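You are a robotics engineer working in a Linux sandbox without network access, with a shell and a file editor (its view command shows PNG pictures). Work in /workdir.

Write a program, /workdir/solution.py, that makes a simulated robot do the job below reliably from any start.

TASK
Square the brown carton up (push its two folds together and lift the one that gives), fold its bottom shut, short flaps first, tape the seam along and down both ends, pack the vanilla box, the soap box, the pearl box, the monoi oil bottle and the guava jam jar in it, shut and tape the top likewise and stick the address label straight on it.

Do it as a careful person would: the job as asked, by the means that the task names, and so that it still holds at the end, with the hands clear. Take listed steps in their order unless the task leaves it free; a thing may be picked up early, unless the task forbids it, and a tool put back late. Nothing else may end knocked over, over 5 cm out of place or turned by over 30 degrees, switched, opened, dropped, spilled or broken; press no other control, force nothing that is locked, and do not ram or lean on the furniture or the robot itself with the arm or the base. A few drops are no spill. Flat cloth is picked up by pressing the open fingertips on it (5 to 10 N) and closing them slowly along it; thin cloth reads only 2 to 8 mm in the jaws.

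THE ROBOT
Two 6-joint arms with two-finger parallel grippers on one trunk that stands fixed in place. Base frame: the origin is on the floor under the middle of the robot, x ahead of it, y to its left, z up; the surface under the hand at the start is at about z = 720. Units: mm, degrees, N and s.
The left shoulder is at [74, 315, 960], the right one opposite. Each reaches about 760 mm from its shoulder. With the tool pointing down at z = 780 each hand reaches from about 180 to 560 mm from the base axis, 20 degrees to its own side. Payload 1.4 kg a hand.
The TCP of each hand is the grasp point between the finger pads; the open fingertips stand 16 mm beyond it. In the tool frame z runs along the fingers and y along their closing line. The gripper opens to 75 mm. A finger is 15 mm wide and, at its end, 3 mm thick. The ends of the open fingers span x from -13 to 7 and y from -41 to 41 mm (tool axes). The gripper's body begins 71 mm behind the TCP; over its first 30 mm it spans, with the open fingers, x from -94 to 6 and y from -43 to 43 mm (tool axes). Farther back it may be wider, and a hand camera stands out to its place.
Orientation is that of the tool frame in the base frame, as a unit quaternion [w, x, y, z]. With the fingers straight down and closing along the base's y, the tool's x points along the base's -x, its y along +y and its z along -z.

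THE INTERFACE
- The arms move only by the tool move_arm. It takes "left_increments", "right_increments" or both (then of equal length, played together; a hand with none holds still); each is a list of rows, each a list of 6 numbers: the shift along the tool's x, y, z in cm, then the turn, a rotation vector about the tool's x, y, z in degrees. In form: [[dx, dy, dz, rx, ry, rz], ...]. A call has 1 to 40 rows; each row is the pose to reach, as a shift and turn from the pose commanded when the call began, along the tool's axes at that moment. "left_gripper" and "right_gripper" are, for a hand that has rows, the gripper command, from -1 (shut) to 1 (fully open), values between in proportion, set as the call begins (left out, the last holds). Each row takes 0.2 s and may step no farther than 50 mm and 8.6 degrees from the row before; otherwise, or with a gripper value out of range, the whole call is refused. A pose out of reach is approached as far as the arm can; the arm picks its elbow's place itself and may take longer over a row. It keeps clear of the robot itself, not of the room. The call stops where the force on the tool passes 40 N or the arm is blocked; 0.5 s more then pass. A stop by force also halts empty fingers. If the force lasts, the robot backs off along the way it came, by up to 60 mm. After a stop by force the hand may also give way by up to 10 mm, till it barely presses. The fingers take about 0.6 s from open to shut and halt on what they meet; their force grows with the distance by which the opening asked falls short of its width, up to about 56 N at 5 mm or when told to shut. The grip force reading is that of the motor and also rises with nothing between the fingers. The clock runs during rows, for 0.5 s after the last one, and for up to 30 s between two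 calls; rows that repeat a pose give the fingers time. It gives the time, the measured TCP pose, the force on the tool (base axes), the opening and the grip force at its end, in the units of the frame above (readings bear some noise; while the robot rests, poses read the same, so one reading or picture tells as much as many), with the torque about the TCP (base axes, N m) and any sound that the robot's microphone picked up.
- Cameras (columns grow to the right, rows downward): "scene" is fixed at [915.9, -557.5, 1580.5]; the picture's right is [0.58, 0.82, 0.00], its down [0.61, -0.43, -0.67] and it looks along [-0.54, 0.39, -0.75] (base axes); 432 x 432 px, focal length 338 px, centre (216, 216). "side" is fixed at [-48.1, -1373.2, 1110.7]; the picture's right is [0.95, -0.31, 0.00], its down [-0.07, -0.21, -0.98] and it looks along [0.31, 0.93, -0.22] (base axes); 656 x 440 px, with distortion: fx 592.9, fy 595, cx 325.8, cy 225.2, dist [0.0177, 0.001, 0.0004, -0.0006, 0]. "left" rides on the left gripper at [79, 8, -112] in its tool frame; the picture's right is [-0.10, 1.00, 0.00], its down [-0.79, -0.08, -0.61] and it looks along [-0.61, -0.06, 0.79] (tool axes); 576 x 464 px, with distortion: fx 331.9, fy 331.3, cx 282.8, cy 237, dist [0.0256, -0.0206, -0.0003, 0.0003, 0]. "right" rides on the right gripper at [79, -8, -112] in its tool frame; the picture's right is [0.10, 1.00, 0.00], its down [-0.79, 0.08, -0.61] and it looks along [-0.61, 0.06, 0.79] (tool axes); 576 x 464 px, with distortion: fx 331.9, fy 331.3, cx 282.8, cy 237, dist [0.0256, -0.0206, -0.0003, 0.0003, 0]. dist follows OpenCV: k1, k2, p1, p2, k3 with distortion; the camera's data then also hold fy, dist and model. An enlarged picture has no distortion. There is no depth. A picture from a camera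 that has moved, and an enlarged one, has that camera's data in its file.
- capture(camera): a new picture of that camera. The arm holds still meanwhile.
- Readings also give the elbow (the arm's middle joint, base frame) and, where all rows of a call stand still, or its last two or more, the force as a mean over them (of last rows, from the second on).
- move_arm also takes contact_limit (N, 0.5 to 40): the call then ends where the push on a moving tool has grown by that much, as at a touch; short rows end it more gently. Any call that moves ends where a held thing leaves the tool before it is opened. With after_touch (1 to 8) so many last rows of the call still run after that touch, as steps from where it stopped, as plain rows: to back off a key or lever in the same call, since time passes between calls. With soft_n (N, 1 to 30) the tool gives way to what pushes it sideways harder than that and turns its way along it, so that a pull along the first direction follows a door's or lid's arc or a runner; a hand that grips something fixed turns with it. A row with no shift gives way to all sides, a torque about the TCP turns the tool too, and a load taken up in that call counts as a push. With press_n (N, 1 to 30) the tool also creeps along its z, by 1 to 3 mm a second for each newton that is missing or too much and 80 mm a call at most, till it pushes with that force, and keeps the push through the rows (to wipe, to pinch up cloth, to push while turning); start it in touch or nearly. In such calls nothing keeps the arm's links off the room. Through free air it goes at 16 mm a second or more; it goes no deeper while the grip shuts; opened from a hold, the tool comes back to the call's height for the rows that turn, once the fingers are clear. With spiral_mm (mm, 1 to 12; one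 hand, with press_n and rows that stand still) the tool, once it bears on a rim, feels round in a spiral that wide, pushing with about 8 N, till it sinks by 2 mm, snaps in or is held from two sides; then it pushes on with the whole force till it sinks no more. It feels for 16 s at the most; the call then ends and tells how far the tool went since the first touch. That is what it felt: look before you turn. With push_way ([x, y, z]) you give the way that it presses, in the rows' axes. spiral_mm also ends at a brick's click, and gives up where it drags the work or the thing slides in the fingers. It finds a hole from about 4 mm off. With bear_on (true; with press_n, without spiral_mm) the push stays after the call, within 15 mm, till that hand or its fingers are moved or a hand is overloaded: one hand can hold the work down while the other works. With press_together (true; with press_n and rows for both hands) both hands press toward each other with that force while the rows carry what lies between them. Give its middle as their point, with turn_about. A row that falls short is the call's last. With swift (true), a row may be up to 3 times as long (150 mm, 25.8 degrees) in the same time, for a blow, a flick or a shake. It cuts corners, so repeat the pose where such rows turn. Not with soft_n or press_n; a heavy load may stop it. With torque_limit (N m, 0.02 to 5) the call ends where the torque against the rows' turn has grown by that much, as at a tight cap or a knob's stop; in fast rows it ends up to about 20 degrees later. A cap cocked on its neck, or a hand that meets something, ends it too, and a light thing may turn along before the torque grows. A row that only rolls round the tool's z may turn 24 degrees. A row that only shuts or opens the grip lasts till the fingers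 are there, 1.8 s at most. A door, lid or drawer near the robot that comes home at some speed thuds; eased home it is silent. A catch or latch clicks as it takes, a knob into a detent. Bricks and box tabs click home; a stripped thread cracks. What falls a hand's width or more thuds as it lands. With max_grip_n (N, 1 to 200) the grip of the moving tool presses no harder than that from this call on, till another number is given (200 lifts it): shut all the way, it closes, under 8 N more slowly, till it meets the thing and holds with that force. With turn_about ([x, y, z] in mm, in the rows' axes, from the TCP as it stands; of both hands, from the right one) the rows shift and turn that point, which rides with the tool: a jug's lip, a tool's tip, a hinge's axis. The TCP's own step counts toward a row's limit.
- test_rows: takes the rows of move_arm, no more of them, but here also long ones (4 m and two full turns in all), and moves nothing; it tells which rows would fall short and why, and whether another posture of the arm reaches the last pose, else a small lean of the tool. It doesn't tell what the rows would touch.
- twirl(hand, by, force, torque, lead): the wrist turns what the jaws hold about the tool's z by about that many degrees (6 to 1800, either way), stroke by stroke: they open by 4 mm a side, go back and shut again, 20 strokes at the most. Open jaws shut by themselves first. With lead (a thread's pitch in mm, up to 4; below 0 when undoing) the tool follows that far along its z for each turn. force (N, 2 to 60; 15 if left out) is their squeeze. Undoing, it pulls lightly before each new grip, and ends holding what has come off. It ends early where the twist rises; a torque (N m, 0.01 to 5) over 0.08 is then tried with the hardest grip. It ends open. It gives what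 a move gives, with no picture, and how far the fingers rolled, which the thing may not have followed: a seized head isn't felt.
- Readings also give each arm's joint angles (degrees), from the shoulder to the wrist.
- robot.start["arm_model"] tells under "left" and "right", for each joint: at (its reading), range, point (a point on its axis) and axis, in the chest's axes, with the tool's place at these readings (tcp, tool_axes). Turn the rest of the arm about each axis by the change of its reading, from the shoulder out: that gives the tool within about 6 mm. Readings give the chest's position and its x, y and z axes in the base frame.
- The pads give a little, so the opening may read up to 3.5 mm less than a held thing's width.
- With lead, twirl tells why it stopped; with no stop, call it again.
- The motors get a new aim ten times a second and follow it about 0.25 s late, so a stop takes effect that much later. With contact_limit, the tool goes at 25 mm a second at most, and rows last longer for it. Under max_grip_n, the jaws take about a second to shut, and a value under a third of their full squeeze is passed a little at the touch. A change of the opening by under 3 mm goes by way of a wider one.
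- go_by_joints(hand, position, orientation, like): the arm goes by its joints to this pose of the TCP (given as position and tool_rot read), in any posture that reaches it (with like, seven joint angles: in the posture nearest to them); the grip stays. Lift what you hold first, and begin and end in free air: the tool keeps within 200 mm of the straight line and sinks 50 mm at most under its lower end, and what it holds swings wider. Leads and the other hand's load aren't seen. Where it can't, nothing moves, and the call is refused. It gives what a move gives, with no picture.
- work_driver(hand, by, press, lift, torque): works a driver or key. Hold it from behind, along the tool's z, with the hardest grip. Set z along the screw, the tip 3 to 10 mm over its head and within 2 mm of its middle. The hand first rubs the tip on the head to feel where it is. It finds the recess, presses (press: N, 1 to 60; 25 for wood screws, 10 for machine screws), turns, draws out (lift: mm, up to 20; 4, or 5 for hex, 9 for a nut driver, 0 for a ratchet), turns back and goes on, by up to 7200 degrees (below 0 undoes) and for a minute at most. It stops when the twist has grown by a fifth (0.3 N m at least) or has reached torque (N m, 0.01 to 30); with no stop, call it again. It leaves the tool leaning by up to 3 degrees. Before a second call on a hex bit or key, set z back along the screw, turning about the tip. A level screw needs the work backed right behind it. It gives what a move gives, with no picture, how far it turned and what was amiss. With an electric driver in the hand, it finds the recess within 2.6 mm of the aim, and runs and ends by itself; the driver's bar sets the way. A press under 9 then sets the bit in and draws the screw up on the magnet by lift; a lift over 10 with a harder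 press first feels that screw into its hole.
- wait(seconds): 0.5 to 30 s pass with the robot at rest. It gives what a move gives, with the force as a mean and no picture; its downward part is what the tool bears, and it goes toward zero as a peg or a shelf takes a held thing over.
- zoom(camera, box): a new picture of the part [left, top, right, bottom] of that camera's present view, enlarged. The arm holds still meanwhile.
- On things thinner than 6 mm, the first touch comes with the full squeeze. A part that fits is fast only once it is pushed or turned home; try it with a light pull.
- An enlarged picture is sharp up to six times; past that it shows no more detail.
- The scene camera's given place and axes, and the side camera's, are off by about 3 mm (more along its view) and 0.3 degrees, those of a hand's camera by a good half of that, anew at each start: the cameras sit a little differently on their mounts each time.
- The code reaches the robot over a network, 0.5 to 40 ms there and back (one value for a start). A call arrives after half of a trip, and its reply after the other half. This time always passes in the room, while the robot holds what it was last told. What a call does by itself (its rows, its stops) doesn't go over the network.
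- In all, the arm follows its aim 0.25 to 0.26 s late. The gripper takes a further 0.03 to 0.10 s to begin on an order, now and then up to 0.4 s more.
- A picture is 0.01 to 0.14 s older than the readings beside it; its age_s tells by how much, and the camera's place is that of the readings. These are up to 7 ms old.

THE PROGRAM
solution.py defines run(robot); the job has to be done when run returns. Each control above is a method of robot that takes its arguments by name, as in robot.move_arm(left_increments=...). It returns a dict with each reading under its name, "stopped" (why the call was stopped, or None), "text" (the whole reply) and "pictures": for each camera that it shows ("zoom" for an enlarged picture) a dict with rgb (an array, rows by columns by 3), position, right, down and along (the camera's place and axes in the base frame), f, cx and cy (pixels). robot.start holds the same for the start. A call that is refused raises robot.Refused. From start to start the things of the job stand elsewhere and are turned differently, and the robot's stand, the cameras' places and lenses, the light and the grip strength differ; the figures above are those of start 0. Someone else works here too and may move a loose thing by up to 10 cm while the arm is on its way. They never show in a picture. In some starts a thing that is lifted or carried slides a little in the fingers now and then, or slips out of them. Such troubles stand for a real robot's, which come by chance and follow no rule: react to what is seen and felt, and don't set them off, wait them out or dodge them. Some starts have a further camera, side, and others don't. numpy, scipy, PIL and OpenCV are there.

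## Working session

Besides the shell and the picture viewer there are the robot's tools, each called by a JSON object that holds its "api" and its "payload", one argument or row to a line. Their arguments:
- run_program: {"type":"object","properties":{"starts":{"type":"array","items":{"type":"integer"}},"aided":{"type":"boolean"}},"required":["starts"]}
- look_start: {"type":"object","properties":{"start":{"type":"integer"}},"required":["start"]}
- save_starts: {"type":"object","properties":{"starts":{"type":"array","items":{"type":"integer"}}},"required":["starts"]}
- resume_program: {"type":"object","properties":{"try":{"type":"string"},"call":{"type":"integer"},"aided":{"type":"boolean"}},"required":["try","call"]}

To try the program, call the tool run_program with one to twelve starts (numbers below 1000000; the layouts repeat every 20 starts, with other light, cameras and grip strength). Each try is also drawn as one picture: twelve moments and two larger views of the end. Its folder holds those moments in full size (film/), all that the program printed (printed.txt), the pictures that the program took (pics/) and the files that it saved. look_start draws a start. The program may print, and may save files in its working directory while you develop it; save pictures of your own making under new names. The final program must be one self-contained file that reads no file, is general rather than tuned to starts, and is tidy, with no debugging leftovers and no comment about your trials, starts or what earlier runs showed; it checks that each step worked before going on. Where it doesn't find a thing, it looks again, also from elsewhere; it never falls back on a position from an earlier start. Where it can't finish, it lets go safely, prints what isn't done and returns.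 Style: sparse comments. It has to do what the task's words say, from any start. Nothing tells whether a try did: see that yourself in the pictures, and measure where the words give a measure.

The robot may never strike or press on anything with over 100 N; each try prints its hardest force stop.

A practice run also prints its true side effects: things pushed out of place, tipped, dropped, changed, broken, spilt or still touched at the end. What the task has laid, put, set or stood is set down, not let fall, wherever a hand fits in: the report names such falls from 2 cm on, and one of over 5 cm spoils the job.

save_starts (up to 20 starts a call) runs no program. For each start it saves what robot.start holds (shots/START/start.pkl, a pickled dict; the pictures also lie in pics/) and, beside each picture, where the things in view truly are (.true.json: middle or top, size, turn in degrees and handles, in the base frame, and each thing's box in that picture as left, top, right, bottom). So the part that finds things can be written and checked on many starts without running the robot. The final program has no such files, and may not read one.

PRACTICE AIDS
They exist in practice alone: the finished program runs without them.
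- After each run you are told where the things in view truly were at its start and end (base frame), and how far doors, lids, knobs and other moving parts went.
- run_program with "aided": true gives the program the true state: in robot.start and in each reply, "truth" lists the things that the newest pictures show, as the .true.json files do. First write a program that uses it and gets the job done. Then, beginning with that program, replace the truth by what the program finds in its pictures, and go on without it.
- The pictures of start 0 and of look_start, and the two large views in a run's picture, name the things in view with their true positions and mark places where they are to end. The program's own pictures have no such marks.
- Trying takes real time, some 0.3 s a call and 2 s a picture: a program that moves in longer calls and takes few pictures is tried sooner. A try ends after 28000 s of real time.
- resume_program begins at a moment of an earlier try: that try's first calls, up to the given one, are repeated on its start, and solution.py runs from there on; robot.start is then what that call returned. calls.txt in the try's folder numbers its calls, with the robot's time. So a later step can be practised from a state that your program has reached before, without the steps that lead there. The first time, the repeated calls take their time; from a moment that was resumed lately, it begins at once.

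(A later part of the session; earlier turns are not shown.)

```bash
cd /workdir && cat src/eyes.py src/things.py
```

```text
# Cameras and calibration

HAND_SHAPES = (np.array([(7, 0, 16), (-13, 0, 16), (7, 3, 16), (-13, 3, 16), (7, 10, -20), (7, 0, -62), (7, 28, -62), (-60, 0, -35),
                         (-60, 14, -35), (-100, 0, -55), (-100, 28, -62)], float), corners((vec(-44, 0, -80), np.eye(3), vec(54, 46, 20))))
CAL_SPREAD = vec(0.5, 0.5, 0.5, 2.2, 0.9, 1.4, 12, 12, 12, 0.5, 0.7, 1.7, 1.7, 1.7, 0.2, 0.2, 0.2)


def camera_pose(side, q, lag, mount, cal):
    p, R = true_pose(side, q, lag, cal)
    return p + R @ (mount[0] + cal[11:14]), R @ from_rotvec(cal[14:]) @ mount[1]


class Looker(Mover):
    def __init__(self, robot):
        super().__init__(robot)
        self.scene = View(robot.start["pictures"]["scene"], "scene")
        self.scene_error = np.zeros(6)
        self.mount = {}
        for side in SIGN:
            view, (p, R) = View(robot.start["pictures"][side], side), pose_of(robot.start, side)
            self.mount[side] = R.T @ (view.p - p), R.T @ view.R

    def masked(self, view):
        for side, arm in self.arm.items():
            if side == view.name:
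                p, R = arm.pose
                for shape in (HAND_SHAPES[0] + arm.width / 2 * Y, (HAND_SHAPES[0] + arm.width / 2 * Y) * [1, -1, 1], HAND_SHAPES[1]):
                    view.hide(p + shape @ R.T, 9)
                view.hide_balls(placed(arm.held, p, R))
            else:
                view.hide_balls(arm.balls())
        return view

    def zoom(self, point, radius):
        """An enlarged picture of the scene camera, about that point."""
        whole = self.scene
        half = np.clip(radius * whole.scale(point), whole.size[1] / 12, whole.size[1] / 2) * whole.size / whole.size[1]
        middle = np.clip(whole.project(point), half, whole.size - half)
        box = [int(round(v)) for v in (*(middle - half), *(middle + half))]
        view = View(self.robot.zoom(camera="scene", box=box)["pictures"]["zoom"], "scene")
        view.p, view.R = nudged((view.p, view.R), self.scene_error)
        return self.masked(view)

    def shoot(self, side):
        arm = self.arm[side]
        view = View(self.robot.capture(camera=side)["pictures"][side], side)
        view.state = arm.q, arm.lag, self.mount[side]
        view.p, view.R = camera_pose(side, *view.state, arm.cal)
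        return self.masked(view)

    def facing(self, side, point, R, distance):
        """The pose with these axes from which the hand's camera has the point just above the fingers."""
        offset, axes = self.mount[side]
        return point - R @ (offset + distance * unit(axes @ vec(0, -0.3, 1))), R

    def lookout(self, side, point, distance, turn=0, pitch=5):
        way = heading(point - base(side)) + turn

        def pose(extra, lean, far):
            return self.facing(side, point, down(way + extra, pitch + lean), distance + far)

        def score(*option):
            return self.room({side: [pose(*option)]}, 75, (), True)

        return pose(*self.choose(score, (0, -20, 20, -40, 40, -65, 65), (0, -12, 12, 25, -25), (0, -40, 50, 100, 160), enough=45,
                                 cost=lambda extra, lean, far: 0.1 * abs(extra) + 0.2 * abs(lean) + 0.05 * abs(far))[0])

    def look(self, side, point, distance=300, turn=0, pitch=5):
        self.arrive({side: self.lookout(side, point, distance, turn, pitch)}, 75)
        return self.shoot(side)


def locate_camera(view, carton):
    """Puts the camera where the carton's edges say; gives the information on its pose, or None."""
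    blocks, pose, x = carton.blocks(), (view.p, view.R), np.zeros(6)
    hand = view.name in SIGN
    for reach in (60, 40, 24, 14, 8, 4, 3, 3) if hand else (12, 6, 4, 3, 3):
        edges = Edges(view, blocks, spacing=8).match(reach)
        if len(edges.uv) < 40:
            return None
        x, H = solve(lambda x: edges.miss(blocks, nudged(pose, x)), edges.weight, x, np.zeros(6),
                     vec(9, 9, 9, 3, 3, 3) / (1 if hand else 3), max(reach / 3, 1.0))
        view.p, view.R = nudged(pose, x)
    return H if edges.hits(1.5)[edges.outer].mean() > 0.5 else None


def calibrate(sightings, carton):
    """Fits both arms, the scene camera and the carton's place to where each picture of it was truly taken from."""
    noise = np.diag(vec(0.9, 0.9, 0.9, 0.17, 0.17, 0.17) ** 2)
    whiten = [np.linalg.cholesky(np.linalg.inv(np.linalg.inv(H + 1e-6 * np.eye(6)) + noise * (view.name in SIGN))).T
              for view, _, H in sightings]
    spread = np.r_[CAL_SPREAD, CAL_SPREAD, 3.5, 3.5, 3.5, 0.3, 0.3, 0.3, 30, 30, 5]
    rest = {side: joints(side, vec(350, 270 * s, 800), down())[0] for side, s in SIGN.items()}

    def miss(x):
        cal, turn, out = {"left": x[:17], "right": x[17:34]}, rz(x[42]), []
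        for (view, given, _), W in zip(sightings, whiten):
            model = camera_pose(view.name, *view.state, cal[view.name]) if view.name in SIGN else nudged(given, x[34:40])
            seen = carton.centre + vec(*x[40:42], 0) + turn @ (view.p - carton.centre), turn @ view.R
            out.append(W @ difference(model, seen))
        return np.concatenate(out + [(true_pose(side, q, 0, cal[side])[0] - forward(side, q)[0]) / 2 for side, q in rest.items()])

    x = np.zeros(43)
    for soft in (30, 8, 3):
        x, _ = solve(miss, np.full(len(miss(x)), soft ** 2), x, np.zeros(43), spread, soft, 2)
    return {"left": x[:17], "right": x[17:34]}, x[34:40], carton.moved(carton.place + x[40:])


# The loose things

def slab(size, centre):
    return corners((vec(*centre), np.eye(3), vec(*size) / 2))


def drum(radius, low, high, x=0.0, y=0.0):
    ring = rz(np.arange(0, 360, 22.5)) @ X * radius * 1.012 + vec(x, y, 0)
    return np.vstack([ring + z * Z for z in {low, high}])


class Kind:
    """What a thing looks like, as convex parts of one colour each, and the blocks that it fills; z = 0 is its foot."""

    def __init__(self, parts, solids, period, weight=0.8, middle=(0, 0, 20)):
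        self.parts, self.solids, self.period, self.weight, self.middle = parts, solids, period, weight, vec(*middle)
        self.size = vec(*solids[0][0])
        self.filling = np.vstack([block_balls(block, 24) for block in self.blocks(0 * X, 0)])

    def blocks(self, place, level=TABLE):
        return [(vec(*place[:2], level) + rz(place[2]) @ centre, rz(place[2]), vec(*size) / 2) for size, centre in self.solids]

    def balls(self, hold):
        return placed(self.filling, *hold)


def standing(place, level=TABLE):
    return vec(*place[:2], level), rz(place[2])


def packet(shade, size):
    solid = size, (0, 0, size[2] / 2)
    return Kind([(shade, slab((*size[:2], 0), (0, 0, size[2]))), ("other", slab(*solid))], [solid], 90 if size[0] == size[1] else 180)


HANDLE = (133, 22, 32), (-86.5, -17, 29)
ROLL = drum(54, 5, 53, 37.5, 8.5)
TAPE = ("orange", ROLL), ("orange", drum(12, 5, 53, 141.5, -50.5))
KINDS = {
    "vanilla box": packet("white", (130, 36, 26)),
    "soap box": packet("pink", (72, 46, 28)),
    "pearl box": packet("dark", (52, 52, 35)),
    "monoi oil bottle": Kind([("yellow", drum(13.5, 61, 78)), ("yellow", drum(13.5, 78, 78)), ("other", np.vstack([drum(18, 3, 48), drum(13.5, 78, 78)]))],
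                             [((36, 36, 78), (0, 0, 39))], 0),
    "guava jam jar": Kind([("gold", drum(19, 48, 66)), ("warm", np.vstack([drum(23, 4, 38), drum(19, 66, 66)])), ("red", drum(23, 4, 40))],
                          [((46, 46, 66), (0, 0, 33))], 0),
    "label": Kind([("white", slab((98, 76, 0), (-8, 0, 75))), ("blue", slab((16, 76, 0), (49, 0, 75)))],
                  [((140, 116, 74), (26, 0, 37)), ((114, 76, 2), (0, 0, 75))], 360),
    "tape gun": Kind([("blue", drum(37, 53, 53, 37.5, 8.5)), ("blue", slab(*HANDLE)), ("tape", ROLL)],
                     [HANDLE, ((86, 86, 58), (37.5, 8.5, 29)), ((70, 60, 54), (120, -33, 27))], 360, 4.2, (20, 0, 29)),
}
GOODS = list(KINDS)[:5]
COMPASS = (rz(np.arange(7, 360, 15)) @ X)[:, :2]


def contrast(view, shade, points, reach):
    """How well the outline of a convex part has its colour within and not without: the sum and what of it is seen."""
    uv = view.project(points)
    ring = np.take_along_axis(uv, (uv @ COMPASS.T).argmax(1)[..., None], 1)
    edge = np.roll(ring, -1, 1) - ring
    length = np.linalg.norm(edge, axis=2)
    out = unit(edge[..., ::-1] * [1, -1])[:, :, None] * reach
    line = ring[:, :, None] + edge[:, :, None] * np.linspace(0.1, 0.9, 5)[:, None]
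    image = view.soft(shade, 0.5 * reach)
    inner, outer = (cv2.remap(image, np.float32(line + k * out).reshape(len(uv), -1, 2), None, cv2.INTER_LINEAR) for k in (-1, 1))
    seen = inner[..., 1] * outer[..., 1] * np.repeat(length / (5 * length.sum(1, keepdims=True) + 1e-9), 5, 1)
    return ((inner[..., 0] - outer[..., 0]) * seen).sum(1), seen.sum(1)


def likeness(views, parts, stand, reach):
    """For each trial pose, how well all parts show in all views; stand puts a part's points there."""
    total, seen = 0, 0.5
    for shade, points in parts:
        points = stand(points)
        for view in views:
            scale = view.scale(points.reshape(-1, 3).mean(0))
            value, share = contrast(view, shade, points, np.clip(round(2 * reach * scale) / 2, 1.5, 14))
            total, seen = total + value, seen + share
    return total / np.maximum(seen, 0.8 * len(parts))


def find(views, name, around, span, level=TABLE):
    """The best place (x, y, turn) for a thing within span of around, and how well it fits there."""
    kind = KINDS[name]
    around, span = vec(*around), np.minimum(span, (1e3, 1e3, kind.period / 2))
    shade, points = kind.parts[0]
    middle = points[points[:, 2] > points[:, 2].max() - 1].mean(0) + level * Z
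    probes = middle + 0.6 * (points[points[:, 2] > points[:, 2].max() - 1] + level * Z - middle)
    steps = [np.arange(-np.floor(s / d), np.floor(s / d) + 1) * d for s, d in zip(span, (7, 7, 8 if kind.size[0] > 60 else 15))]
    grid = around + np.stack(np.meshgrid(*steps), -1).reshape(-1, 3)
    spots = stood(probes[::max(len(probes) // 4, 1)], grid)
    filled = np.max([v.at(v.soft(shade, 2).prod(-1), spots).mean(1) for v in views], 0)
    grid = grid[np.argsort(-filled)[:min((filled > 0.3).sum(), 4000)]]
    views = [v for v in views if len(grid) and v.at(v.clear, stood(middle[None], grid)).any()]
    if not views:
        return around, 0.0

    def score(reach):
        return lambda places: likeness(views, kind.parts, lambda points: stood(points + level * Z, places), reach)

    place = grid[score(5)(grid).argmax()]
    turn = 3 * (kind.period > 0)
    place = climb(score(3), place, (4, 4, 2 * turn), (2, 2, 3), 1)[0]
    place = climb(score(1.5), place, (2, 2, turn), (1, 1, 1.5), 3)[0]
    return place, score(2.5)(place[None])[0]


def find_gun(view, pose, hold):
    """How the gun lies between the fingers, in which it may have slid and swung, and how well its tape fits there."""
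    def holds(rows):
        return ry(rows[:, 2]) @ hold[0] + rows[:, :1] * X + rows[:, 1:2] * Z, ry(rows[:, 2]) @ hold[1]

    def score(reach):
        def value(rows):
            p, R = holds(rows)
            p, R = pose[0] + p @ pose[1].T, pose[1] @ R
            return (likeness([view], TAPE, lambda points: np.einsum("nij,mj->nmi", R, points) + p[:, None], reach)
                    - ((rows / (70, 70, 70)) ** 2).sum(1))
        return value

    row = climb(score(4), (0, 0, 0), (16, 16, 12), (4, 4, 1.5), 1)[0]
    row, quality = climb(score(2), row, (4, 4, 2), (2, 2, 1), 3)
    return tuple(part[0] for part in holds(row[None])), quality


def table_edge(view):
    """The x of the table's near edge."""
    line = np.arange(-450, 450, 12.0)[:, None] * Y + TABLE * Z
    table = view.colour("table")

    def score(places):
        within, without = (stood(line + k * X, places) for k in (6, -6))
        return ((view.at(table, within) - view.at(table, without)) * view.at(view.clear, without)).mean(1)

    return climb(score, (290, 0, 0), (190, 0, 0), (4, 1, 1), 2)[0][0]


def poster_foot(views, guess):
    """The place of the line on which the poster stands."""
    line = np.arange(-150, 151, 10.0)[:, None] * Y + TABLE * Z
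    whites = [v.colour("white") * v.clear for v in views]
    greens = [v.colour("table") * v.clear for v in views]

    def score(places):
        sheet, before = stood(line + vec(3, 0, 6), places), stood(line - 7 * X, places)
        return sum((v.at(white, sheet) * v.at(green, before)).mean(1) for v, white, green in zip(views, whites, greens))

    place, value = climb(score, guess, (70, 0, 14), (5, 1, 2), 2)
    return place if value > 0.4 else guess - 25 * X


def poster_blocks(foot):
    """The leaning poster, and the shelf and what else stands behind it."""
    R, p = rz(foot[2]) @ ry(24), vec(*foot[:2], TABLE)
    return [(p + R @ vec(40, 0, 170), R, vec(40, 255, 170)), (p + vec(330, 0, 300), np.eye(3), vec(180, 900, 300))]
```

```bash
cd /workdir && cat src/work.py src/job.py src/dev.py src/exp.py
```

```text
# Keeping track of the carton and the things

FOUND = 0.33
STATIONS = ((340, 0, 0), (330, -55, 28), (330, 45, 20), (430, -25, -10), (300, 40, -10), (380, -30, 38), (260, -80, 10))
SKIN = np.array(list(itertools.product(np.linspace(-1, 1, 9), (0,), np.linspace(-1, 1, 4))))


def offset(a, b, period=360):
    """How far two places are apart, a degree counting as 2 mm."""
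    return max(np.linalg.norm((a - b)[:2]), 2 * abs(wrap(a[2] - b[2], period)) if period else 0)


def hover(pose):
    """A pose above a grasp from which the hand's camera sees the thing."""
    return shifted(backed(pose, 55), 50 * Z)


class Bench(Looker):
    def __init__(self, robot):
        super().__init__(robot)
        self.carton = self.edge = self.gun_rest = None
        self.places, self.gun_fell = {}, False

    def note_carton(self, carton):
        self.carton = carton
        self.blocks["carton"] = [carton.bulk()]

    def note(self, name, place):
        self.places[name] = place
        self.blocks[name] = KINDS[name].blocks(place)

    def free(self, carton):
        """How far the carton is from the other things and, with a little overhang, from the table's edge."""
        points = np.vstack([centre + (SKIN * half) @ R.T for centre, R, half in carton.blocks()])
        foot = points[points[:, 2] < TABLE + 12, 0].min() - self.edge
        return min(self.distance(np.column_stack([points, np.full(len(points), 3)]), ("carton",)), foot + 40)

    def match_carton(self, views, guesses, loose):
        """The carton in these views, or None; the first guess is the likeliest."""
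        def fit(start, *reaches):
            return fit_carton(views, start, (0.2, 0.2, 0.2) if start.walls < 5 else loose, reaches)

        def best():
            return max(fits, key=lambda found: support(views, found[0]))

        fits = [fit(guesses[0], 16, 9, 5, 3)]
        if fits[0][1] < 0.75:
            fits += [fit(rough_carton(views, guess, (130, 130, 36)), 12, 7, 5, 3) for guess in guesses]
        if best()[0].walls > 5 and (max(loose) > 10 or (best()[1] < 0.75 and max(loose) > 1)):
            fits.append(fit(scan_angles(views, best()[0]), 7, 5, 3))
        carton, share, doubt = best()
        return carton if share > (0.6 if offset(carton.place, guesses[0].place) < 12 else 0.72) and doubt < 1.5 else None

    def see_carton(self, *hands, loose=(1.5, 6, 4), others=()):
        """Finds the carton anew, if need be from elsewhere; tells how far it was from where it was thought to be."""
        guess = self.carton
        middle = guess.bulk()[0]
        views = [self.zoom(middle, 290)] + [self.shoot(side) for side in hands if not self.arm[side].laden]
        carton, went = self.match_carton(views, [guess, *others], loose), 0
        for turn in (0, 35, -35):
            if carton is None:
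                views = [self.look(side, middle, 430, turn, 10) for side, arm in self.arm.items() if not len(arm.held)]
                self.home()
                carton, went = self.match_carton([self.zoom(middle, 350)] + views, [guess, *others], loose), 100
        if carton is None:
            raise Trouble("the carton is not to be found")
        self.note_carton(carton)
        return max(offset(carton.place, guess.place), went)

    def approach(self, plan, width=0, **options):
        """Takes the hands to the poses that the plan gives first, till the carton is still where the plan had it."""
        for _ in range(4):
            goals, choice = plan()
            self.arrive(goals, width)
            if self.see_carton(*goals, **options) < 18:
                return choice
        raise Trouble("the carton does not stay in its place")

    def search(self, side, names, around, span, views):
        """Notes where these things are, and looks from elsewhere for those that the views don't show."""
        stations = [(dx, turn) for turn in (0, 40, -40) for dx in (-0.45, 0.45)]
        names = list(names)
        while True:
            for name in list(names):
                place, quality = find(views, name, around, (*span, 180))
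                twins = [n for n in self.places if n != name and n in self.blocks and offset(self.places[n], place, 0) < 28]
                if quality > FOUND and not twins:
                    self.note(name, place)
                    names.remove(name)
            if not names:
                return
            if not stations:
                raise Trouble("not to be found: " + ", ".join(names))
            dx, turn = stations.pop(0)
            views = views[-1:] + [self.look(side, vec(around[0] + dx * span[0], around[1], TABLE + 30), 380, turn, 0)]

    def see_thing(self, side, name):
        """Looks for a thing from where the hand is, then from elsewhere; True if it was about where it was thought to be."""
        guess, period, aim, view = self.places[name], KINDS[name].period, self.arm[side].aim, self.shoot(side)
        place, quality = find([view], name, guess, (21, 21, 16))
        if quality < FOUND + 0.1:
            self.search(side, [name], guess, (150, 150), [view, self.zoom(vec(*guess[:2], TABLE + 30), 220)])
            place = self.places[name]
        self.note(name, vec(*place[:2], guess[2] + (period and wrap(place[2] - guess[2], period))))
        return offset(place, guess, period) < 30 and apart(aim, self.arm[side].aim)[0] < 1

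    def pick(self, side, name, grasp, opening, width, force):
        """Tries to take hold of a thing, by the grasp for its place, and to lift it a little."""
        arm, kind = self.arm[side], KINDS[name]
        self.arrive({side: hover(grasp(self.places[name]))}, opening)
        if not self.see_thing(side, name):
            return False
        place = self.places[name]
        pose = grasp(place)
        self.go(side, [shifted(backed(pose, 15), 35 * Z), shifted(pose, 25 * Z)], speed=100)
        self.settle(side)
        self.go(side, pose, speed=50)
        self.settle(side)
        arm.hold = relative(arm.pose, standing(place + wrap(heading(arm.pose[1][:, 1]) - place[2], 90) * Z))
        if abs(self.grip(side, 0, force) - width + 1.5) > 5:
            self.grip(side, opening)
            self.go(side, [shifted(pose, 45 * Z), hover(pose)])
            return False
        arm.thing, arm.load, arm.held = name, (kind.weight * Z, arm.hold[0] + arm.hold[1] @ kind.middle), kind.balls(arm.hold)
        del self.blocks[name]
        self.go(side, shifted(pose, 40 * Z), speed=60)
        self.go(side, shifted(pose, 100 * Z), speed=100)
        return True

    def find_dropped(self, side, name):
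        arm = self.arm[side]
        p, R = arm.pose
        under = (p + R @ arm.hold[0]) * [1, 1, 0]
        self.relax(side)
        self.let_go(side, 60)
        self.go(side, shifted(arm.aim, 50 * Z))
        self.blocks[name] = [(under + TABLE * Z, np.eye(3), vec(1, 1, 0) * KINDS[name].size[0] / 2 + 70 * Z)]
        views = [self.look(side, under + (TABLE + 30) * Z, 380), self.zoom(under + (TABLE + 30) * Z, 260)]
        self.search(side, [name], under, (170, 170), views)

    def let_go(self, side, opening):
        self.grip(side, opening)
        self.arm[side].load, self.arm[side].held = None, NOTHING

    def lower(self, side, pose, opening):
        """Sets down what the hand holds, from just above this pose, and lets go."""
        self.settle(side)
        self.arm[side].load = None
        self.go(side, shifted(pose, -1.5 * Z), speed=35, hold=1)
        self.let_go(side, opening)

    def put(self, side, name, place, opening):
        pose = carrying(self.arm[side].hold, *standing(place))
        self.arrive({side: shifted(pose, 100 * Z)})
        self.go(side, shifted(pose, 20 * Z), speed=100)
        self.lower(side, pose, opening)
        self.note(name, place)
        self.go(side, [shifted(pose, 45 * Z), hover(pose)], speed=100)

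    def calibrate_arms(self):
        """Looks at the flat carton from several sides with each hand, which shows how far the readings are off."""
        for _ in range(3):
            middle = self.carton.floor(0, -85, 10)
            self.scene_error = np.zeros(6)
            views = [self.zoom(middle, 290)]
            for side, s in SIGN.items():
                views += [self.look(side, middle + 70 * s * Y * (turn < 0), far, s * turn, pitch) for far, turn, pitch in STATIONS]
                self.home(side)
            moved = self.see_carton()
            sightings = [(view, (view.p, view.R), locate_camera(view, self.carton)) for view in views]
            sightings = [sighting for sighting in sightings if sighting[2] is not None]
            if moved < 18 and all(sum(view.name == side for view, _, _ in sightings) >= 4 for side in SIGN):
                cal, self.scene_error, carton = calibrate(sightings, self.carton)
                self.note_carton(carton)
                for side, arm in self.arm.items():
                    q = arm.motor(*arm.aim)
                    arm.cal = cal[side]
                    arm.aim = true_pose(side, q, 0, arm.cal)
                return [view for view, _, _ in sightings]
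        raise Trouble("the hands' cameras do not show the carton clearly")

    def survey(self):
        self.blocks["unknown"] = [(vec(500, 0, TABLE + 40), np.eye(3), vec(400, 700, 42))]
        self.home()
        whole = self.zoom(vec(450, 0, TABLE), 3000)
        self.edge = table_edge(whole)
        self.note_carton(rough_carton([whole], Carton((self.edge + 170, 70, 0)), (110, 220, 36)))
        foot = vec(self.edge + 390, self.carton.floor(0, -60, 0)[1], 0)
        self.blocks["poster"] = poster_blocks(foot - 25 * X)
        self.see_carton()
        self.blocks["poster"] = poster_blocks(poster_foot(self.calibrate_arms(), foot))
        for side, names, across in (("left", ["label", "guava jam jar", "monoi oil bottle", "soap box", "pearl box"], 370),
                                    ("right", ["tape gun", "vanilla box"], -400)):
            around = vec(self.edge + 210, foot[1] + across, 0)
            views = [self.look(side, around + vec(dx, 0, TABLE + 30), 400, 0, -5) for dx in (-100, 70)]
            self.home(side)
            self.search(side, names, around, (220, 260), [self.zoom(around + (TABLE + 30) * Z, 300)] + views)
        del self.blocks["unknown"]
        self.gun_rest = self.places["tape gun"]


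STAGES = (
    ("squaring the carton", ("survey", "square")),
    ("folding its bottom shut", ("stand_up", "fold_short")),
    ("taping the bottom", ("to_taping", "seal")),
    ("packing", ("turn_over", "pack_all")),
    ("shutting the top", ("to_short", "fold_short")),
    ("taping the top", ("to_taping", "seal")),
    ("labelling", ("to_label", "label")),
)


def run(robot):
    packer = Packer(robot)
    for k, (_, steps) in enumerate(STAGES):
        try:
            for step in steps:
                getattr(packer, step)()
        except (Trouble, robot.Refused) as trouble:
            print("Stopped: %s. Not done: %s." % (trouble, ", ".join(what for what, _ in STAGES[k:])))
            try:
                packer.give_up()
            except (Trouble, robot.Refused) as trouble:
                print("The hands are not clear: %s." % trouble)
            return
    print("The parcel is packed, taped and labelled.")


import time, pickle, sys, zlib, traceback
np.set_printoptions(precision=1, suppress=True, linewidth=220)
LOG = open('log.txt', 'w')
def log(*a): print(*a, file=LOG, flush=True)
STD = ('position','tool_rot','wrist_force','moment','gripper_width','finger_force','joint angles','elbow','chest','clock','allow a turn','mean force','stops so far')
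TRUTH = {}
NOW = {'clock': 0, 'n': 0, 'truth': [], 'shot': 0, 'ang': {}}
VIEWS = []
def I(v): return ','.join('%d' % round(x) for x in np.ravel(v))
class Counted:
    def __init__(self, robot): self.r = robot; self.see(robot.start)
    def see(self, r):
        NOW['clock'] = r.get('clock', NOW['clock'])
        if 'truth' in r: NOW['truth'] = r['truth']
        for t in r.get('truth', []): TRUTH[t['name']] = dict(t, n=NOW['n'])
    def __getattr__(self, k):
        a = getattr(self.r, k)
        if k in ('start', 'Refused'): return a
        def f(*x, **kw):
            NOW['n'] += 1
            r = a(*x, **kw); self.see(r)
            e = [l for l in r['text'].split('\n') if l and not any(k in l.split(':')[0] for k in STD)]
            if e and k not in ('zoom', 'capture'): log('  !', r['clock'], [x[:160] for x in e])
            return r
        return f
import types
sys.modules['sol'] = _M = types.ModuleType('sol')
for _c in [c for c in list(globals().values()) if isinstance(c, type) and c.__module__ == Arm.__module__]: _c.__module__ = 'sol'; setattr(_M, _c.__name__, _c)
def keep(name, obj):
    open(name + '.pkz', 'wb').write(zlib.compress(pickle.dumps(obj), 1))
def plain(v): return dict(v.__dict__, maps={})
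def changes():
    out = []
    for t in sorted(NOW['truth'], key=lambda t: t['name']):
        w = t['name'].split()
        if w[0] == 'brown' and len(w) > 2: n, v, tol = ''.join(x[0] for x in w[2:]), vec(t.get('now', 0)), 1.5
        elif 'centre' in t: n, v, tol = w[0][:4], vec(*t['centre'], t.get('yaw', 0), t.get('tilt', 0)), 2.5
        else: continue
        if n not in ('lw', 'bw') and (n not in NOW['ang'] or abs(NOW['ang'][n] - v).max() > tol): NOW['ang'][n] = v; out.append(n + '=' + I(v))
    return ' '.join(out)
def hook(cls, name, after):
    old = getattr(cls, name)
    def new(self, *a, **k):
        r = old(self, *a, **k); after(self, r, a, k); return r
    setattr(cls, name, new)
def caller():
    return '/'.join('/'.join(f.name for f in traceback.extract_stack()[:-1] if f.name not in ('new', 'go', 'caller', '<lambda>', 'run', 'play', '<listcomp>', '<module>', 'moved_', 'chose_', 'saw_', 'shot_') and f.name[0] != '_' and 'run' not in f.name and f.name != 'main').split('/')[-2:])
def moved_(g, r, a, k):
    k = dict(k, **dict(zip(SIGN, a)))
    lead = lambda m: np.linalg.norm(m.told[0] - forward(m.side, m.q)[0])
    log('m%d t%d' % (NOW['n'], NOW['clock']), caller(), *['%s e%s F%s' % (s[0], I(m.miss), I(m.force)) + ' w%d' % m.width * (len(m.held) > 0) + ' L%d' % lead(m) * int(lead(m) > 80) for s, m in g.arm.items() if k.get(s) is not None], roller_true(g), changes() if not roller_true(g) else re.sub(r'blue=\S* ?', '', changes()))
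def shot_(g, r, a, k):
    NOW['shot'] += 1; r.id = NOW['shot']; r.arms = {s: (m.pose, m.hold, m.width, m.aim) for s, m in g.arm.items()}
    keep('v%03d' % r.id, (plain(r), dict(TRUTH), g.carton and g.carton.__dict__, dict(g.places), NOW['n'], caller()))
def chose_(g, r, a, k):
    if not any(f.name in ('lookout', 'plan_roller', 'make_room', 'choose', 'plan_turn', 'short_room', 'slot_room', 'tape_room') for f in traceback.extract_stack()): log('  choose', caller(), [I(x) if not isinstance(x, (str, tuple)) else x for x in r[0]], '%.0f' % r[1])
SHARES = []
def saw_(g, r, a, k):
    c = g.carton; s = '/'.join('%d' % (100 * x) for x in SHARES); SHARES.clear(); log('  SAW v%d' % NOW['shot'], s, c.stance, c.place, 'w%.0f' % c.walls, I(c.flaps[0]), I(c.flaps[1]), 'off %.0f' % r, changes())
hook(Mover, 'grip', lambda g, r, a, k: a[1] == 0 and log('  grip %s %.1f' % (a[0], r)))
hook(Mover, 'move', moved_); hook(Looker, 'zoom', shot_); hook(Looker, 'shoot', shot_); hook(Mover, 'choose', chose_); hook(Bench, 'see_carton', saw_)
def _spy(name, fmt):
    old = globals()[name]
    def new(*a, **k):
        r = old(*a, **k); log('  ' + name, fmt(r, a)); return r
    globals()[name] = new
_fit = fit_carton
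def fit_carton(*a, **k):
    r = _fit(*a, **k); SHARES.append(r[1]); return r
_spy('find', lambda r, a: '%s %s %.2f v%s' % (a[1], r[0], r[1], [getattr(v, 'id', 0) for v in a[0]]))
STEPS = [s for _, ss in STAGES for s in ss]
def play(cls, robot, steps, resume=None):
    """steps: names of methods (or (name, args)); resume: (run, index) goes on after that many steps."""
    first = 0
    if resume:
        state, NOW_, T = pickle.loads(zlib.decompress(open('/workdir/runs/%s/ck%02d.pkz' % resume, 'rb').read()))
        NOW.update(NOW_); TRUTH.update(T); first = resume[1]
        g = cls.__new__(cls); g.__dict__.update(state); g.robot = Counted(robot); g.take(robot.start)
        for o, d in ((g, dict(gun_rest=g.places['tape gun'], gun_fell=False)), (g.left, dict(gripped=0, unsure=False)), (g.right, dict(gripped=0, unsure=False))):
            for a, b in d.items(): o.__dict__.setdefault(a, b)
    else: g = cls(Counted(robot))
    try:
        for k, step in list(enumerate(steps))[first:]:
            name, *args = step if isinstance(step, tuple) else (step,)
            t = time.process_time(); log('== %d %s' % (k, name))
            name(g) if callable(name) else getattr(g, name)(*args)
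            keep('ck%02d' % (k + 1), ({a: b for a, b in g.__dict__.items() if a != 'robot'}, NOW, TRUTH))
            log('== ck%02d call %d t%d cpu %.0f %s' % (k + 1, NOW['n'], NOW['clock'], time.process_time() - t, time.strftime('%H:%M:%S')))
    except Exception:
        log(traceback.format_exc()[-900:]); print(traceback.format_exc()[-200:])
        try: g.give_up()
        except Exception: log(traceback.format_exc()[-900:])
    return g
def gun_true(t, R0):
    from scipy.optimize import least_squares
    c, h = vec(*t['centre']), vec(*t['handles'][0])
    def f(r):
        R = from_rotvec(r) @ R0
        return np.r_[R @ vec(-94, -15, 0) - (h - c), np.degrees(np.arccos(R[2, 2])) - t['tilt'], wrap(heading(R[:, 0]) - t['yaw']) * np.hypot(*R[:2, 0])]
    R = from_rotvec(least_squares(f, np.zeros(3)).x) @ R0
    return c - R @ vec(0, 0, 29), R
def roller_true(g):
    """true roller in the true carton's frame, its bank, and the roller as reckoned in the reckoned carton's frame"""
    if not (g.right.laden and 'blue tape gun' in TRUTH and 'brown carton' in TRUTH): return ''
    c, pose, hold, t = g.carton, g.right.pose, g.right.hold, TRUTH['brown carton']
    p, R = pose[0] + pose[1] @ hold[0], pose[1] @ hold[1]
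    if R[2, 0] > -0.5: return ''
    pt, Rt = gun_true(TRUTH['blue tape gun'], R)
    yaw = c.yaw + wrap(t['yaw'] - c.yaw, 180); b = rz(yaw) @ Y; s = np.sign((vec(*t['centre']) - c.centre) @ b)
    ct = c.moved(np.r_[(vec(*t['centre']) - s * (rz(yaw) @ vec(-85 * np.cos(np.radians(c.walls)), 87, 0)))[:2], yaw])
    return 'T[%s b%d] R[%s]' % (I((pt + Rt @ ROLLER - ct.top(0, 0, 0)) @ rz(yaw)), round(np.degrees(np.arcsin(Rt[2, 2]))), I((p + R @ ROLLER - c.top(0, 0, 0)) @ rz(c.yaw)))
hook(Taper, 'see_gun', lambda g, r, a, k: log('  GUN v%d q%.2f' % (NOW['shot'], r), roller_true(g)))
def run(robot):
    log(time.strftime('%H:%M:%S'))
    g=play(Packer,robot,STEPS)
```

```bash
cd /workdir && cat src/fold.py
```

```text
# Squaring, turning and folding the carton

FORK = 24.0
CORNER = vec(7, 0, 16)
SQUARING = {"left": 0, "right": FORK}


def stop_pose(carton, along, pitch, out=0.0, up=0.0):
    """The shut fingertips on the table, against the left fold."""
    return tip(carton.floor(along, 125 + out, up), rz(carton.yaw) @ rx(-30) @ down(0, pitch), CORNER)


def fork_pose(carton, along, pitch, angle, out=0.0, up=0.0, lean=None):
    """The parted fingers astride the right fold, when the walls stand at this angle."""
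    lean = lean or np.interp(angle, (15, 70, 90, 135), (10, 35, 40, 25))
    t, l = np.radians([max(angle, 1), lean])
    inner = min(FORK / np.cos(l), FORK * (np.sin(l) / np.tan(t) + np.cos(l)) - CARD * np.sin(t))
    point = carton.floor(along, inner - out - LENGTH / 2 - WIDTH * np.cos(t), 7 + WIDTH * np.sin(t) + up)
    return tip(point, rz(carton.yaw) @ rx(lean) @ down(0, pitch), CORNER + FORK / 2 * Y)


def slid(carton, a=0.0, b=0.0):
    return carton.moved(carton.place + rz(carton.yaw) @ vec(a, b, 0))


class Turn:
    """A way to take the carton between the fingertips of both hands, turn it end over end and set it down elsewhere.

    A grip is the opening, how far the hand slants toward the wall, and its lean and its roll at the start and at the end.
    """

    def __init__(self, stance, yaw, half, heights, ahead, force, pairs):
        self.stance, self.yaw, self.half, self.heights, self.ahead, self.force, self.pairs = stance, yaw, half, heights, ahead, force, pairs
        self.drop = 7 * (stance == "legs")

    def hand(self, side, place, grip, height, part, gap=0.0):
        width, slant, leans, rolls = grip
        s, (middle, R) = SIGN[side], standing(place, TABLE + height)
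        point = middle + R @ vec(self.ahead * part, s * (self.half + gap), 0)
        axes = R @ ry(-np.interp(part, (0, 1), leans)) @ rx(-s * slant) @ down() @ rz(-s * np.interp(part, (0, 1), rolls))
        return touching(point, axes, s * R[:, 1]) if width else tip(point, axes)

    def path(self, side, start, end, grip):
        low, high, last = self.heights
        return ([self.hand(side, start, grip, low + up, 0, gap) for up, gap in ((30, 35), (0, 15), (0, 0))]
                + [self.hand(side, start + (end - start) * u, grip, min(high, low + 50 + 150 * u), u) for u in np.linspace(0, 1, 7)]
                + [self.hand(side, end, grip, min(last + up, max(high, last + up * (gap > 0))), 1, gap) for up, gap in ((24, 0), (self.drop, 0), (self.drop, 20), (30, 50))])

    def result(self, place):
        return Carton(place + self.yaw * Z, self.stance, 90.0)


# The open hand turns with the wall and keeps the tube from shearing; the shut one is its pivot
SPANNING = [(60, slant, (lean, lean - 90), (roll, roll)) for roll in (-90, 90) for slant in (58, 68) for lean in (55, 45, 65, 75)]
PIVOTING = [(0, slant, (lean, lean), (-20, -20)) for slant in (45, 35) for lean in (20, 35, 5)]
ROLLING = [(0, 55, (55 + lean, lean), (roll - 55, roll + 95)) for lean in (0, 10, 20, -10) for roll in (0, -12, -24)]
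PUSHING = [(0, 50, (lean, lean), (0, 0)) for lean in (20, 30, 40, 10)]
FLIP = Turn("legs", 90, 123, (112, 199, 141), 25, 10, [(SPANNING, PIVOTING), (PIVOTING, SPANNING)])
OVER = Turn("upright", 0, 88, (126, 197, 70), 0, 6.5, [(ROLLING, ROLLING)])
SLIDE = Turn("upright", 0, 88, (62, 62, 62), 0, 7.5, [(PUSHING, PUSHING)])


def flap_of(carton, side, short):
    return max((1, 3) if short else (0, 2), key=lambda k: SIGN[side] * carton.outward(k)[1])


def flap_pose(carton, side, short, option, angle, reach=None, gap=0.0):
    """The shut fingertips on the outer face of the flap on this hand's side; a reach below 0 is on its wall."""
    s, k, (lean, turn, along) = SIGN[side], flap_of(carton, side, short), option
    ahead = heading(carton.outward(k)) - 90 * s
    if short:
        R = leaning(ahead, lean) @ down(ahead - s * (90 - turn), np.interp(angle, (0, 100, 150), (46, 46, 12)))
    else:
        R = rz(ahead) @ rx(-s * (28 + turn)) @ down(0, 25 + lean)
    reach = (66 if short else np.interp(angle, (45, 90), (74, 62))) if reach is None else reach
    point, normal = carton.on_flap(k, angle, reach, -s * along)
    return touching(point + (CARD / 2 + gap) * normal, R, normal)


def pinch_pose(carton, k, way, pitch, along, up=0.0):
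    return carton.on_flap(k, carton.flaps[0, k], 68, along)[0] + up * Z, down(carton.yaw + way, pitch)


class Folder(Bench):
    def squaring_room(self, carton, along, left_pitch, right_pitch, shift):
        there = slid(carton, b=-shift)
        stops = [stop_pose(c, along, left_pitch, *at) for c, at in ((carton, (5, 60)), (carton, (5, 0)), (carton, ()), (there, (0, 14)))]
        forks = [fork_pose(c, along, right_pitch, *at) for c, at in ((carton, (carton.walls, 8, 60)), (carton, (carton.walls, 8)), (carton, (88,)), (there, (88,)))]
        yield self.room({"left": stops, "right": forks}, SQUARING)
        yield self.room({"right": [fork_pose(there, along, right_pitch, angle) for angle in (110, 135)]}, FORK, alone=True)
        yield self.distance(block_balls(there.moved(walls=135).bulk(), 40), ("carton", "poster")) + 25

    def plan_squaring(self, carton):
        return self.choose(lambda *option: self.squaring_room(carton, *option), (0, -25, 25, -45), (0, 15, 30), (0, 15, 30),
                           (110,) if carton.walls < 5 else (0, 55, 110), cost=lambda a, l, r, shift: 0.04 * (abs(a) + l + r) + 0.01 * shift)

    def slide_flat(self, a, b):
        """Slides the flat carton along the table under the fingertips of both hands."""
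        def poses(carton, up):
            return {side: tip(carton.floor(-10, across, 11 + up), down(carton.yaw - 15 * SIGN[side], 25), CORNER)
                    for side, across in (("left", 50), ("right", -210))}

        self.approach(lambda: (poses(self.carton, 80), None))
        self.move(**poses(self.carton, 0), speed=60)
        for arm in self.arm.values():
            arm.push = -8 * Z, TIP
        self.move(**poses(self.carton, 0), hold=1)
        self.note_carton(slid(self.carton, a, b))
        for arm in self.arm.values():
            arm.push = rz(self.carton.yaw) @ unit(vec(a, b, 0)) * 4 - 8 * Z, TIP
        self.move(**poses(self.carton, 0), speed=40, hold=1)
        self.relax()
        self.move(**poses(self.carton, 80))
        self.see_carton()

    def make_room(self):
        """Slides the flat carton to where the hands can get at both of its folds."""
        def score(a, b):
            carton = slid(self.carton, a, b)
            yield self.free(carton) + 8
            yield self.plan_squaring(carton)[1]

        for _ in range(2):
            if self.carton.walls < 5 and self.plan_squaring(self.carton)[1] < 6:
                by, _ = self.choose(score, (0, -30, -60, 25), (0, -25, 25, -50, 50), cost=lambda a, b: 0.04 * np.hypot(a, b))
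                if any(by):
                    self.slide_flat(*by)

    def raise_walls(self, squeeze):
        """Pushes the folds together, lifts the right one and holds the walls well past square till the creases have set."""
        def plan():
            self.make_room()
            along, left_pitch, right_pitch, _ = option = self.plan_squaring(self.carton)[0]
            return {"left": stop_pose(self.carton, along, left_pitch, 8, 90),
                    "right": fork_pose(self.carton, along, right_pitch, self.carton.walls, 8, 90)}, option

        def stop(*at):
            return stop_pose(carton, along, left_pitch, *at)

        def fork(*at, **lean):
            return fork_pose(carton, along, right_pitch, *at, **lean)

        def lift(angle, inward, onward, *stop_at):
            force = rz(carton.yaw) @ rx(-angle) @ vec(0, inward, onward)
            self.right.push = force, TIP
            if not stop_at:
                return self.go("right", fork(angle), speed=60, hold=1)
            self.left.push = force * vec(-1, -1, 0) - Z * (stop_at[1] < 2), TIP
            self.move(stop(*stop_at), fork(angle), speed=60, hold=1)

        def closing():
            """By how much the hands are nearer to each other than they were told."""
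            return (self.right.miss - self.left.miss) @ across

        def give_up():
            self.relax()
            self.move(*(shifted(arm.pose, 60 * Z + 15 * SIGN[side] * across) for side, arm in self.arm.items()))
            self.home()

        along, left_pitch, right_pitch, shift = self.approach(plan, SQUARING, loose=(12, 4, 4))
        carton, start, across = self.carton, self.carton.walls, rz(self.carton.yaw) @ Y
        self.move(stop(6, 20), fork(start, 8, 20))
        self.settle("left", "right")
        self.move(stop(3, -1), fork(start, 8, -6), speed=40)
        self.move(stop(-1, 0), fork(start, -3, -6), speed=40)
        if start < 12:
            for force, up in ((5, -6), (10, -4), (10, 10), (squeeze - 4, 12), (squeeze, 12)):
                self.left.push, self.right.push = (-force * across - Z, TIP), (force * across, TIP)
                self.move(stop(0, 1), fork(start, 0, up), speed=40, hold=1)
                if closing() > 35:
                    return give_up()
        for angle, force in ((12, squeeze - 2), (25, 11), (45, 8), (65, 7), (88, 5)):
            if angle > min(start, 87):
                lift(angle, force, 2, 0, 1)
                if closing() > 55:
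                    return give_up()
        if shift:
            lift(92, 2, 2, 0, 15)
            carton = slid(carton, b=-shift)
            inward = 0
            for _ in range(4):
                lift(92, 2, 2, -inward, 15)
                inward -= closing()
                if closing() > -8:
                    break
            p, R = self.left.pose
            carton = slid(carton, b=(p + R @ CORNER - carton.centre) @ across - 126)
        self.right.push = -6 * Z, TIP
        self.relax("left")
        self.move([stop(30, 40), stop(90, 190)], fork(94))
        self.note_carton(carton.moved(walls=92.0))
        self.home("left")
        for angle, force in ((100, 6), (118, 4), (135, 3)):
            lift(angle, force, 2)
        self.wait(30)
        self.relax()
        self.go("right", [fork(angle, 0, 12, lean=30) for angle in (125, 110, 100, 90)] + [fork(90, 15, 40, lean=30)], speed=80)
        self.home("right")

    def square(self):
        for squeeze in (18, 21, 21, 24, 24):
            before = self.carton
            self.raise_walls(squeeze)
            self.see_carton(loose=(20, 4, 4), others=[before.moved(walls=angle) for angle in (2.0, 26.0)])
            if abs(self.carton.walls - 92) < 9:
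                return
        raise Trouble("the carton does not stay square")

    def plan_turn(self, turn, place):
        """The grip of each hand for taking the carton there, and the room that leaves."""
        def best(side, grips):
            return self.choose(lambda grip: self.room({side: turn.path(side, self.carton.place, place, grip)}, grip[0], alone=True), grips, enough=25)

        plans = max(([best(side, grips) for side, grips in zip(SIGN, pair)] for pair in turn.pairs), key=lambda plans: min(room for _, room in plans))
        return {side: plan[0][0] for side, plan in zip(SIGN, plans)}, min(room for _, room in plans)

    def turn_carton(self, turn, suits, *ranges):
        """Turns the carton with both hands and sets it down where it suits what comes next."""
        def score(*place):
            yield self.free(turn.result(vec(*place)))
            yield self.plan_turn(turn, vec(*place))[1] - 5
            yield from suits(turn.result(vec(*place)))

        def plan():
            place = vec(*self.choose(score, *ranges)[0])
            grips = self.plan_turn(turn, place)[0]
            widths.update({side: grip[0] for side, grip in grips.items()})
            return {side: turn.path(side, self.carton.place, place, grip)[0] for side, grip in grips.items()}, (place, grips)

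        def follow(k, squeeze=0, **options):
            """The hands sag under the load, which each step makes up for; the squeeze magnifies a difference between them."""
            across = rz(np.interp(k, (3, 9), (start[2], place[2]))) @ Y
            for side, arm in self.arm.items():
                arm.push = (-SIGN[side] * squeeze * across + 0.7 * Z * (2 < k < 11), TIP) if squeeze else None
            moved = self.move(**{side: shifted(path[k], trim[side] * (squeeze > 0)) for side, path in paths.items()}, **options)
            misses = {side: arm.miss + trim[side] for side, arm in self.arm.items()}
            for side in SIGN if k > 2 else ():
                miss = 0.43 * misses[side] + 0.17 * misses[OTHER[side]]
                trim[side] = np.clip(trim[side] - miss + across * (miss @ across), -20, 20)
            return moved

        widths, trim = {}, {side: 0 * X for side in SIGN}
        place, grips = self.approach(plan, widths)
        start = self.carton.place
        paths = {side: turn.path(side, start, place, grip) for side, grip in grips.items()}
        lead = max(self.arm[side].lead(pose, (turn.force * Y, TIP)) for side, path in paths.items() for pose in path[2:12])
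        force = turn.force * min(1, 72 / lead)
        follow(1)
        self.settle("left", "right")
        if (follow(2, speed=30) and follow(2, force, hold=2) and follow(3, force, speed=50)
                and all(follow(k, force, speed=70, turn=30) for k in range(4, 11)) and follow(11, force, speed=30, hold=1)):
            follow(12, speed=60)
            follow(13)
        else:
            self.relax()
            self.move(**{side: shifted(arm.pose, vec(0, 70 * SIGN[side], 30)) for side, arm in self.arm.items()}, speed=60)
        self.note_carton(turn.result(place))

    def stand_up(self):
        """Stands the carton on its top flaps, bottom up."""
        for _ in range(3):
            before = self.carton
            self.turn_carton(FLIP, self.short_room, self.edge_range(390, 100), (0, 30, -30, 60, -60), (0, 10, -10))
            self.see_carton(loose=(8, 8, 4), others=[before])
            if self.carton.stance == "legs":
                return
        raise Trouble("the carton does not stand on its end")

    def edge_range(self, best, inset):
        """Distances from the robot at which the carton may stand, the better ones first."""
        return sorted(np.arange(max(self.edge + inset, 310), max(self.edge + 240, 470), 20), key=lambda x: abs(x - best))

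    def flap_room(self, carton, side, short, option):
        k, panels = flap_of(carton, side, short), carton.blocks()
        path = [flap_pose(carton, side, short, option, angle) for angle in ((50, 90, 120, 145) if short else (50, 90))]
        path += [flap_pose(carton, side, short, option, 0, reach, 25) for reach in (-8, 70)]
        return self.room({side: path}, alone=True, also=[panels[4 + (k + 1) % 4], panels[4 + (k + 3) % 4]] if short else ())

    def plan_flaps(self, carton, short):
        """For each hand how it is best held to fold its flap, and the room that leaves."""
        ranges = ((0, 10, 20), (0, 20), (0, -20, 20)) if short else ((0, 12, -12), (0, 10), (0, -30))
        plans = {side: self.choose(lambda *option: self.flap_room(carton, side, short, option), *ranges,
                                   cost=lambda lean, turn, along: 0.1 * (abs(lean) + turn + abs(along))) for side in SIGN}
        return {side: plan[0] for side, plan in plans.items()}, min(plan[1] for plan in plans.values())

    def short_room(self, carton):
        yield 40 - 2 * abs(wrap(carton.yaw - 90, 180))
        yield self.plan_flaps(carton.moved(flaps=carton.flaps * [[0], [1]]), True)[1]

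    def come_to_flaps(self, short, reaches):
        """Brings the hands to their flaps, so far from the creases; gives the way each is held."""
        def poses(options, gap, up=0):
            angles = {side: self.carton.flaps[0, flap_of(self.carton, side, short)] for side in SIGN}
            return {side: shifted(flap_pose(self.carton, side, short, options[side], angles[side], reach, gap), up * Z)
                    for side, reach in reaches.items()}

        def plan():
            options = self.plan_flaps(self.carton, short)[0]
            return poses(options, 45, 25), options

        options = self.approach(plan)
        self.move(**poses(options, 14), speed=80)
        self.settle("left", "right")
        self.move(**poses(options, 0), speed=40)
        return options

    def fold_short(self):
        """Folds both short flaps, then bends each well into the carton while the other is held, so that they stay down."""
        def press(**plans):
            for side, (angles, reach, force) in plans.items():
                self.arm[side].push = -force * self.carton.on_flap(flap_of(self.carton, side, True), angles[-1], 0)[1], TIP
            self.move(**{side: [flap_pose(self.carton, side, True, options[side], angle, reach) for angle in angles]
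                         for side, (angles, reach, _) in plans.items()}, speed=80, hold=1)

        def rest(side):
            return self.carton.flaps[0, flap_of(self.carton, side, True)]

        for attempt in range(4):
            options = self.come_to_flaps(True, {"left": 66, "right": 66})
            for angle in (15, 40, 65, 90):
                if angle > min(map(rest, SIGN)):
                    press(**{side: ([max(angle - k, rest(side)) for k in (10, 0)], 64, 4.5 * (angle > rest(side) + 10)) for side in SIGN})
            for side in SIGN:
                if rest(side) < 87:
                    press(**{side: ([100], 66, 3), OTHER[side]: ([104], 48, 5)})
                    press(**{side: ([115, 130, 145, 153 + 3 * attempt], 66, 3)})
                    self.wait(12)
                    press(**{side: ([130, 110], 60, 1)})
            self.relax()
            self.move(**{side: [flap_pose(self.carton, side, True, options[side], angle, 55, gap) for angle, gap in ((95, 8), (70, 25), (40, 55))]
                         for side in SIGN}, speed=80)
            self.carton.flaps[0, 1::2] = 92
            self.see_carton("left", "right", loose=(4, 20, 4))
            if rest("left") > 86.5 - 2 * attempt and rest("right") > 81 - 2 * attempt:
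                return
        raise Trouble("the short flaps do not stay down")

    def drag_path(self, place, side, k, way, pitch, along):
        return [pinch_pose(self.carton.moved(self.carton.place + (place - self.carton.place) * u), k, way, pitch, along, up)
                for u, up in ((0, 0), (0, 45), (0.25, 20), (0.5, 20), (0.75, 20), (1, 45), (1, 0))]

    def plan_drag(self, place):
        """The best way to take the carton there by a long flap."""
        ways = [way for way in (0, 180) if abs(wrap((self.carton.yaw + place[2]) / 2 + way)) < 110]
        return self.choose(lambda side, *option: self.room({side: self.drag_path(place, side, *option)}, 40, alone=True),
                           SIGN, (0, 2), ways, (30, 15, 45), (0, -50, 50), cost=lambda side, k, way, pitch, along: 0.05 * abs(pitch - 30) + 0.06 * abs(along))

    def drag(self, place, lift):
        def plan():
            side, *option = self.plan_drag(place)[0]
            self.home(OTHER[side])
            return {side: pinch_pose(self.carton, *option, 75)}, (side, option)

        side, option = self.approach(plan, 50)
        path = self.drag_path(place, side, *option)
        self.go(side, path[1])
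        self.settle(side)
        self.go(side, path[0], speed=60)
        if self.grip(side, 0, 25) > 1:
            self.go(side, [shifted(path[0], lift * Z)] + [shifted(pose, (lift - 20) * Z) for pose in path[2:5]] + [shifted(path[6], lift * Z)], speed=70, turn=25)
            self.go(side, shifted(path[6], -Z), speed=35, hold=1)
            self.note_carton(self.carton.moved(place))
        self.grip(side, 50)
        self.go(side, shifted(self.arm[side].aim, 55 * Z))
        self.see_carton(side)

    def step_toward(self, goal):
        """The goal, or a place on the way to it, to which the carton can be taken in one go."""
        def place(part, dx, dy):
            return self.carton.place + (goal - self.carton.place) * part + vec(dx, dy, 0)

        def score(*option):
            for u in (1, 0.75, 0.5, 0.25):
                yield self.free(self.carton.moved(self.carton.place + (place(*option) - self.carton.place) * u)) + 6
            yield self.plan_drag(place(*option))[1]

        parts = (1, 0.5) if abs(goal[2] - self.carton.yaw) < 100 else (0.5,)
        return place(*self.choose(score, parts, (0, -30, 30), (0, -50, 50), enough=8, cost=lambda part, dx, dy: 6 * (1 - part) + 0.2 * np.hypot(dx, dy) * part ** 2)[0])

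    def bring(self, suits, *ranges, lift=15, enough=12):
        """Moves the open carton till it stands where it suits what comes next."""
        def score(*place):
            yield self.free(self.carton.moved(place)) + enough - 12
            yield from suits(self.carton.moved(place))

        goal, room = self.choose(score, *ranges, enough=enough)
        for attempt in range(6):
            if all(part > min(room, enough) * (0.75 - 0.1 * attempt) - 1 for part in suits(self.carton)) or offset(self.carton.place, vec(*goal)) < 8:
                return
            self.drag(self.step_toward(vec(*goal)), lift)
        raise Trouble("the carton cannot be brought to its place")
```

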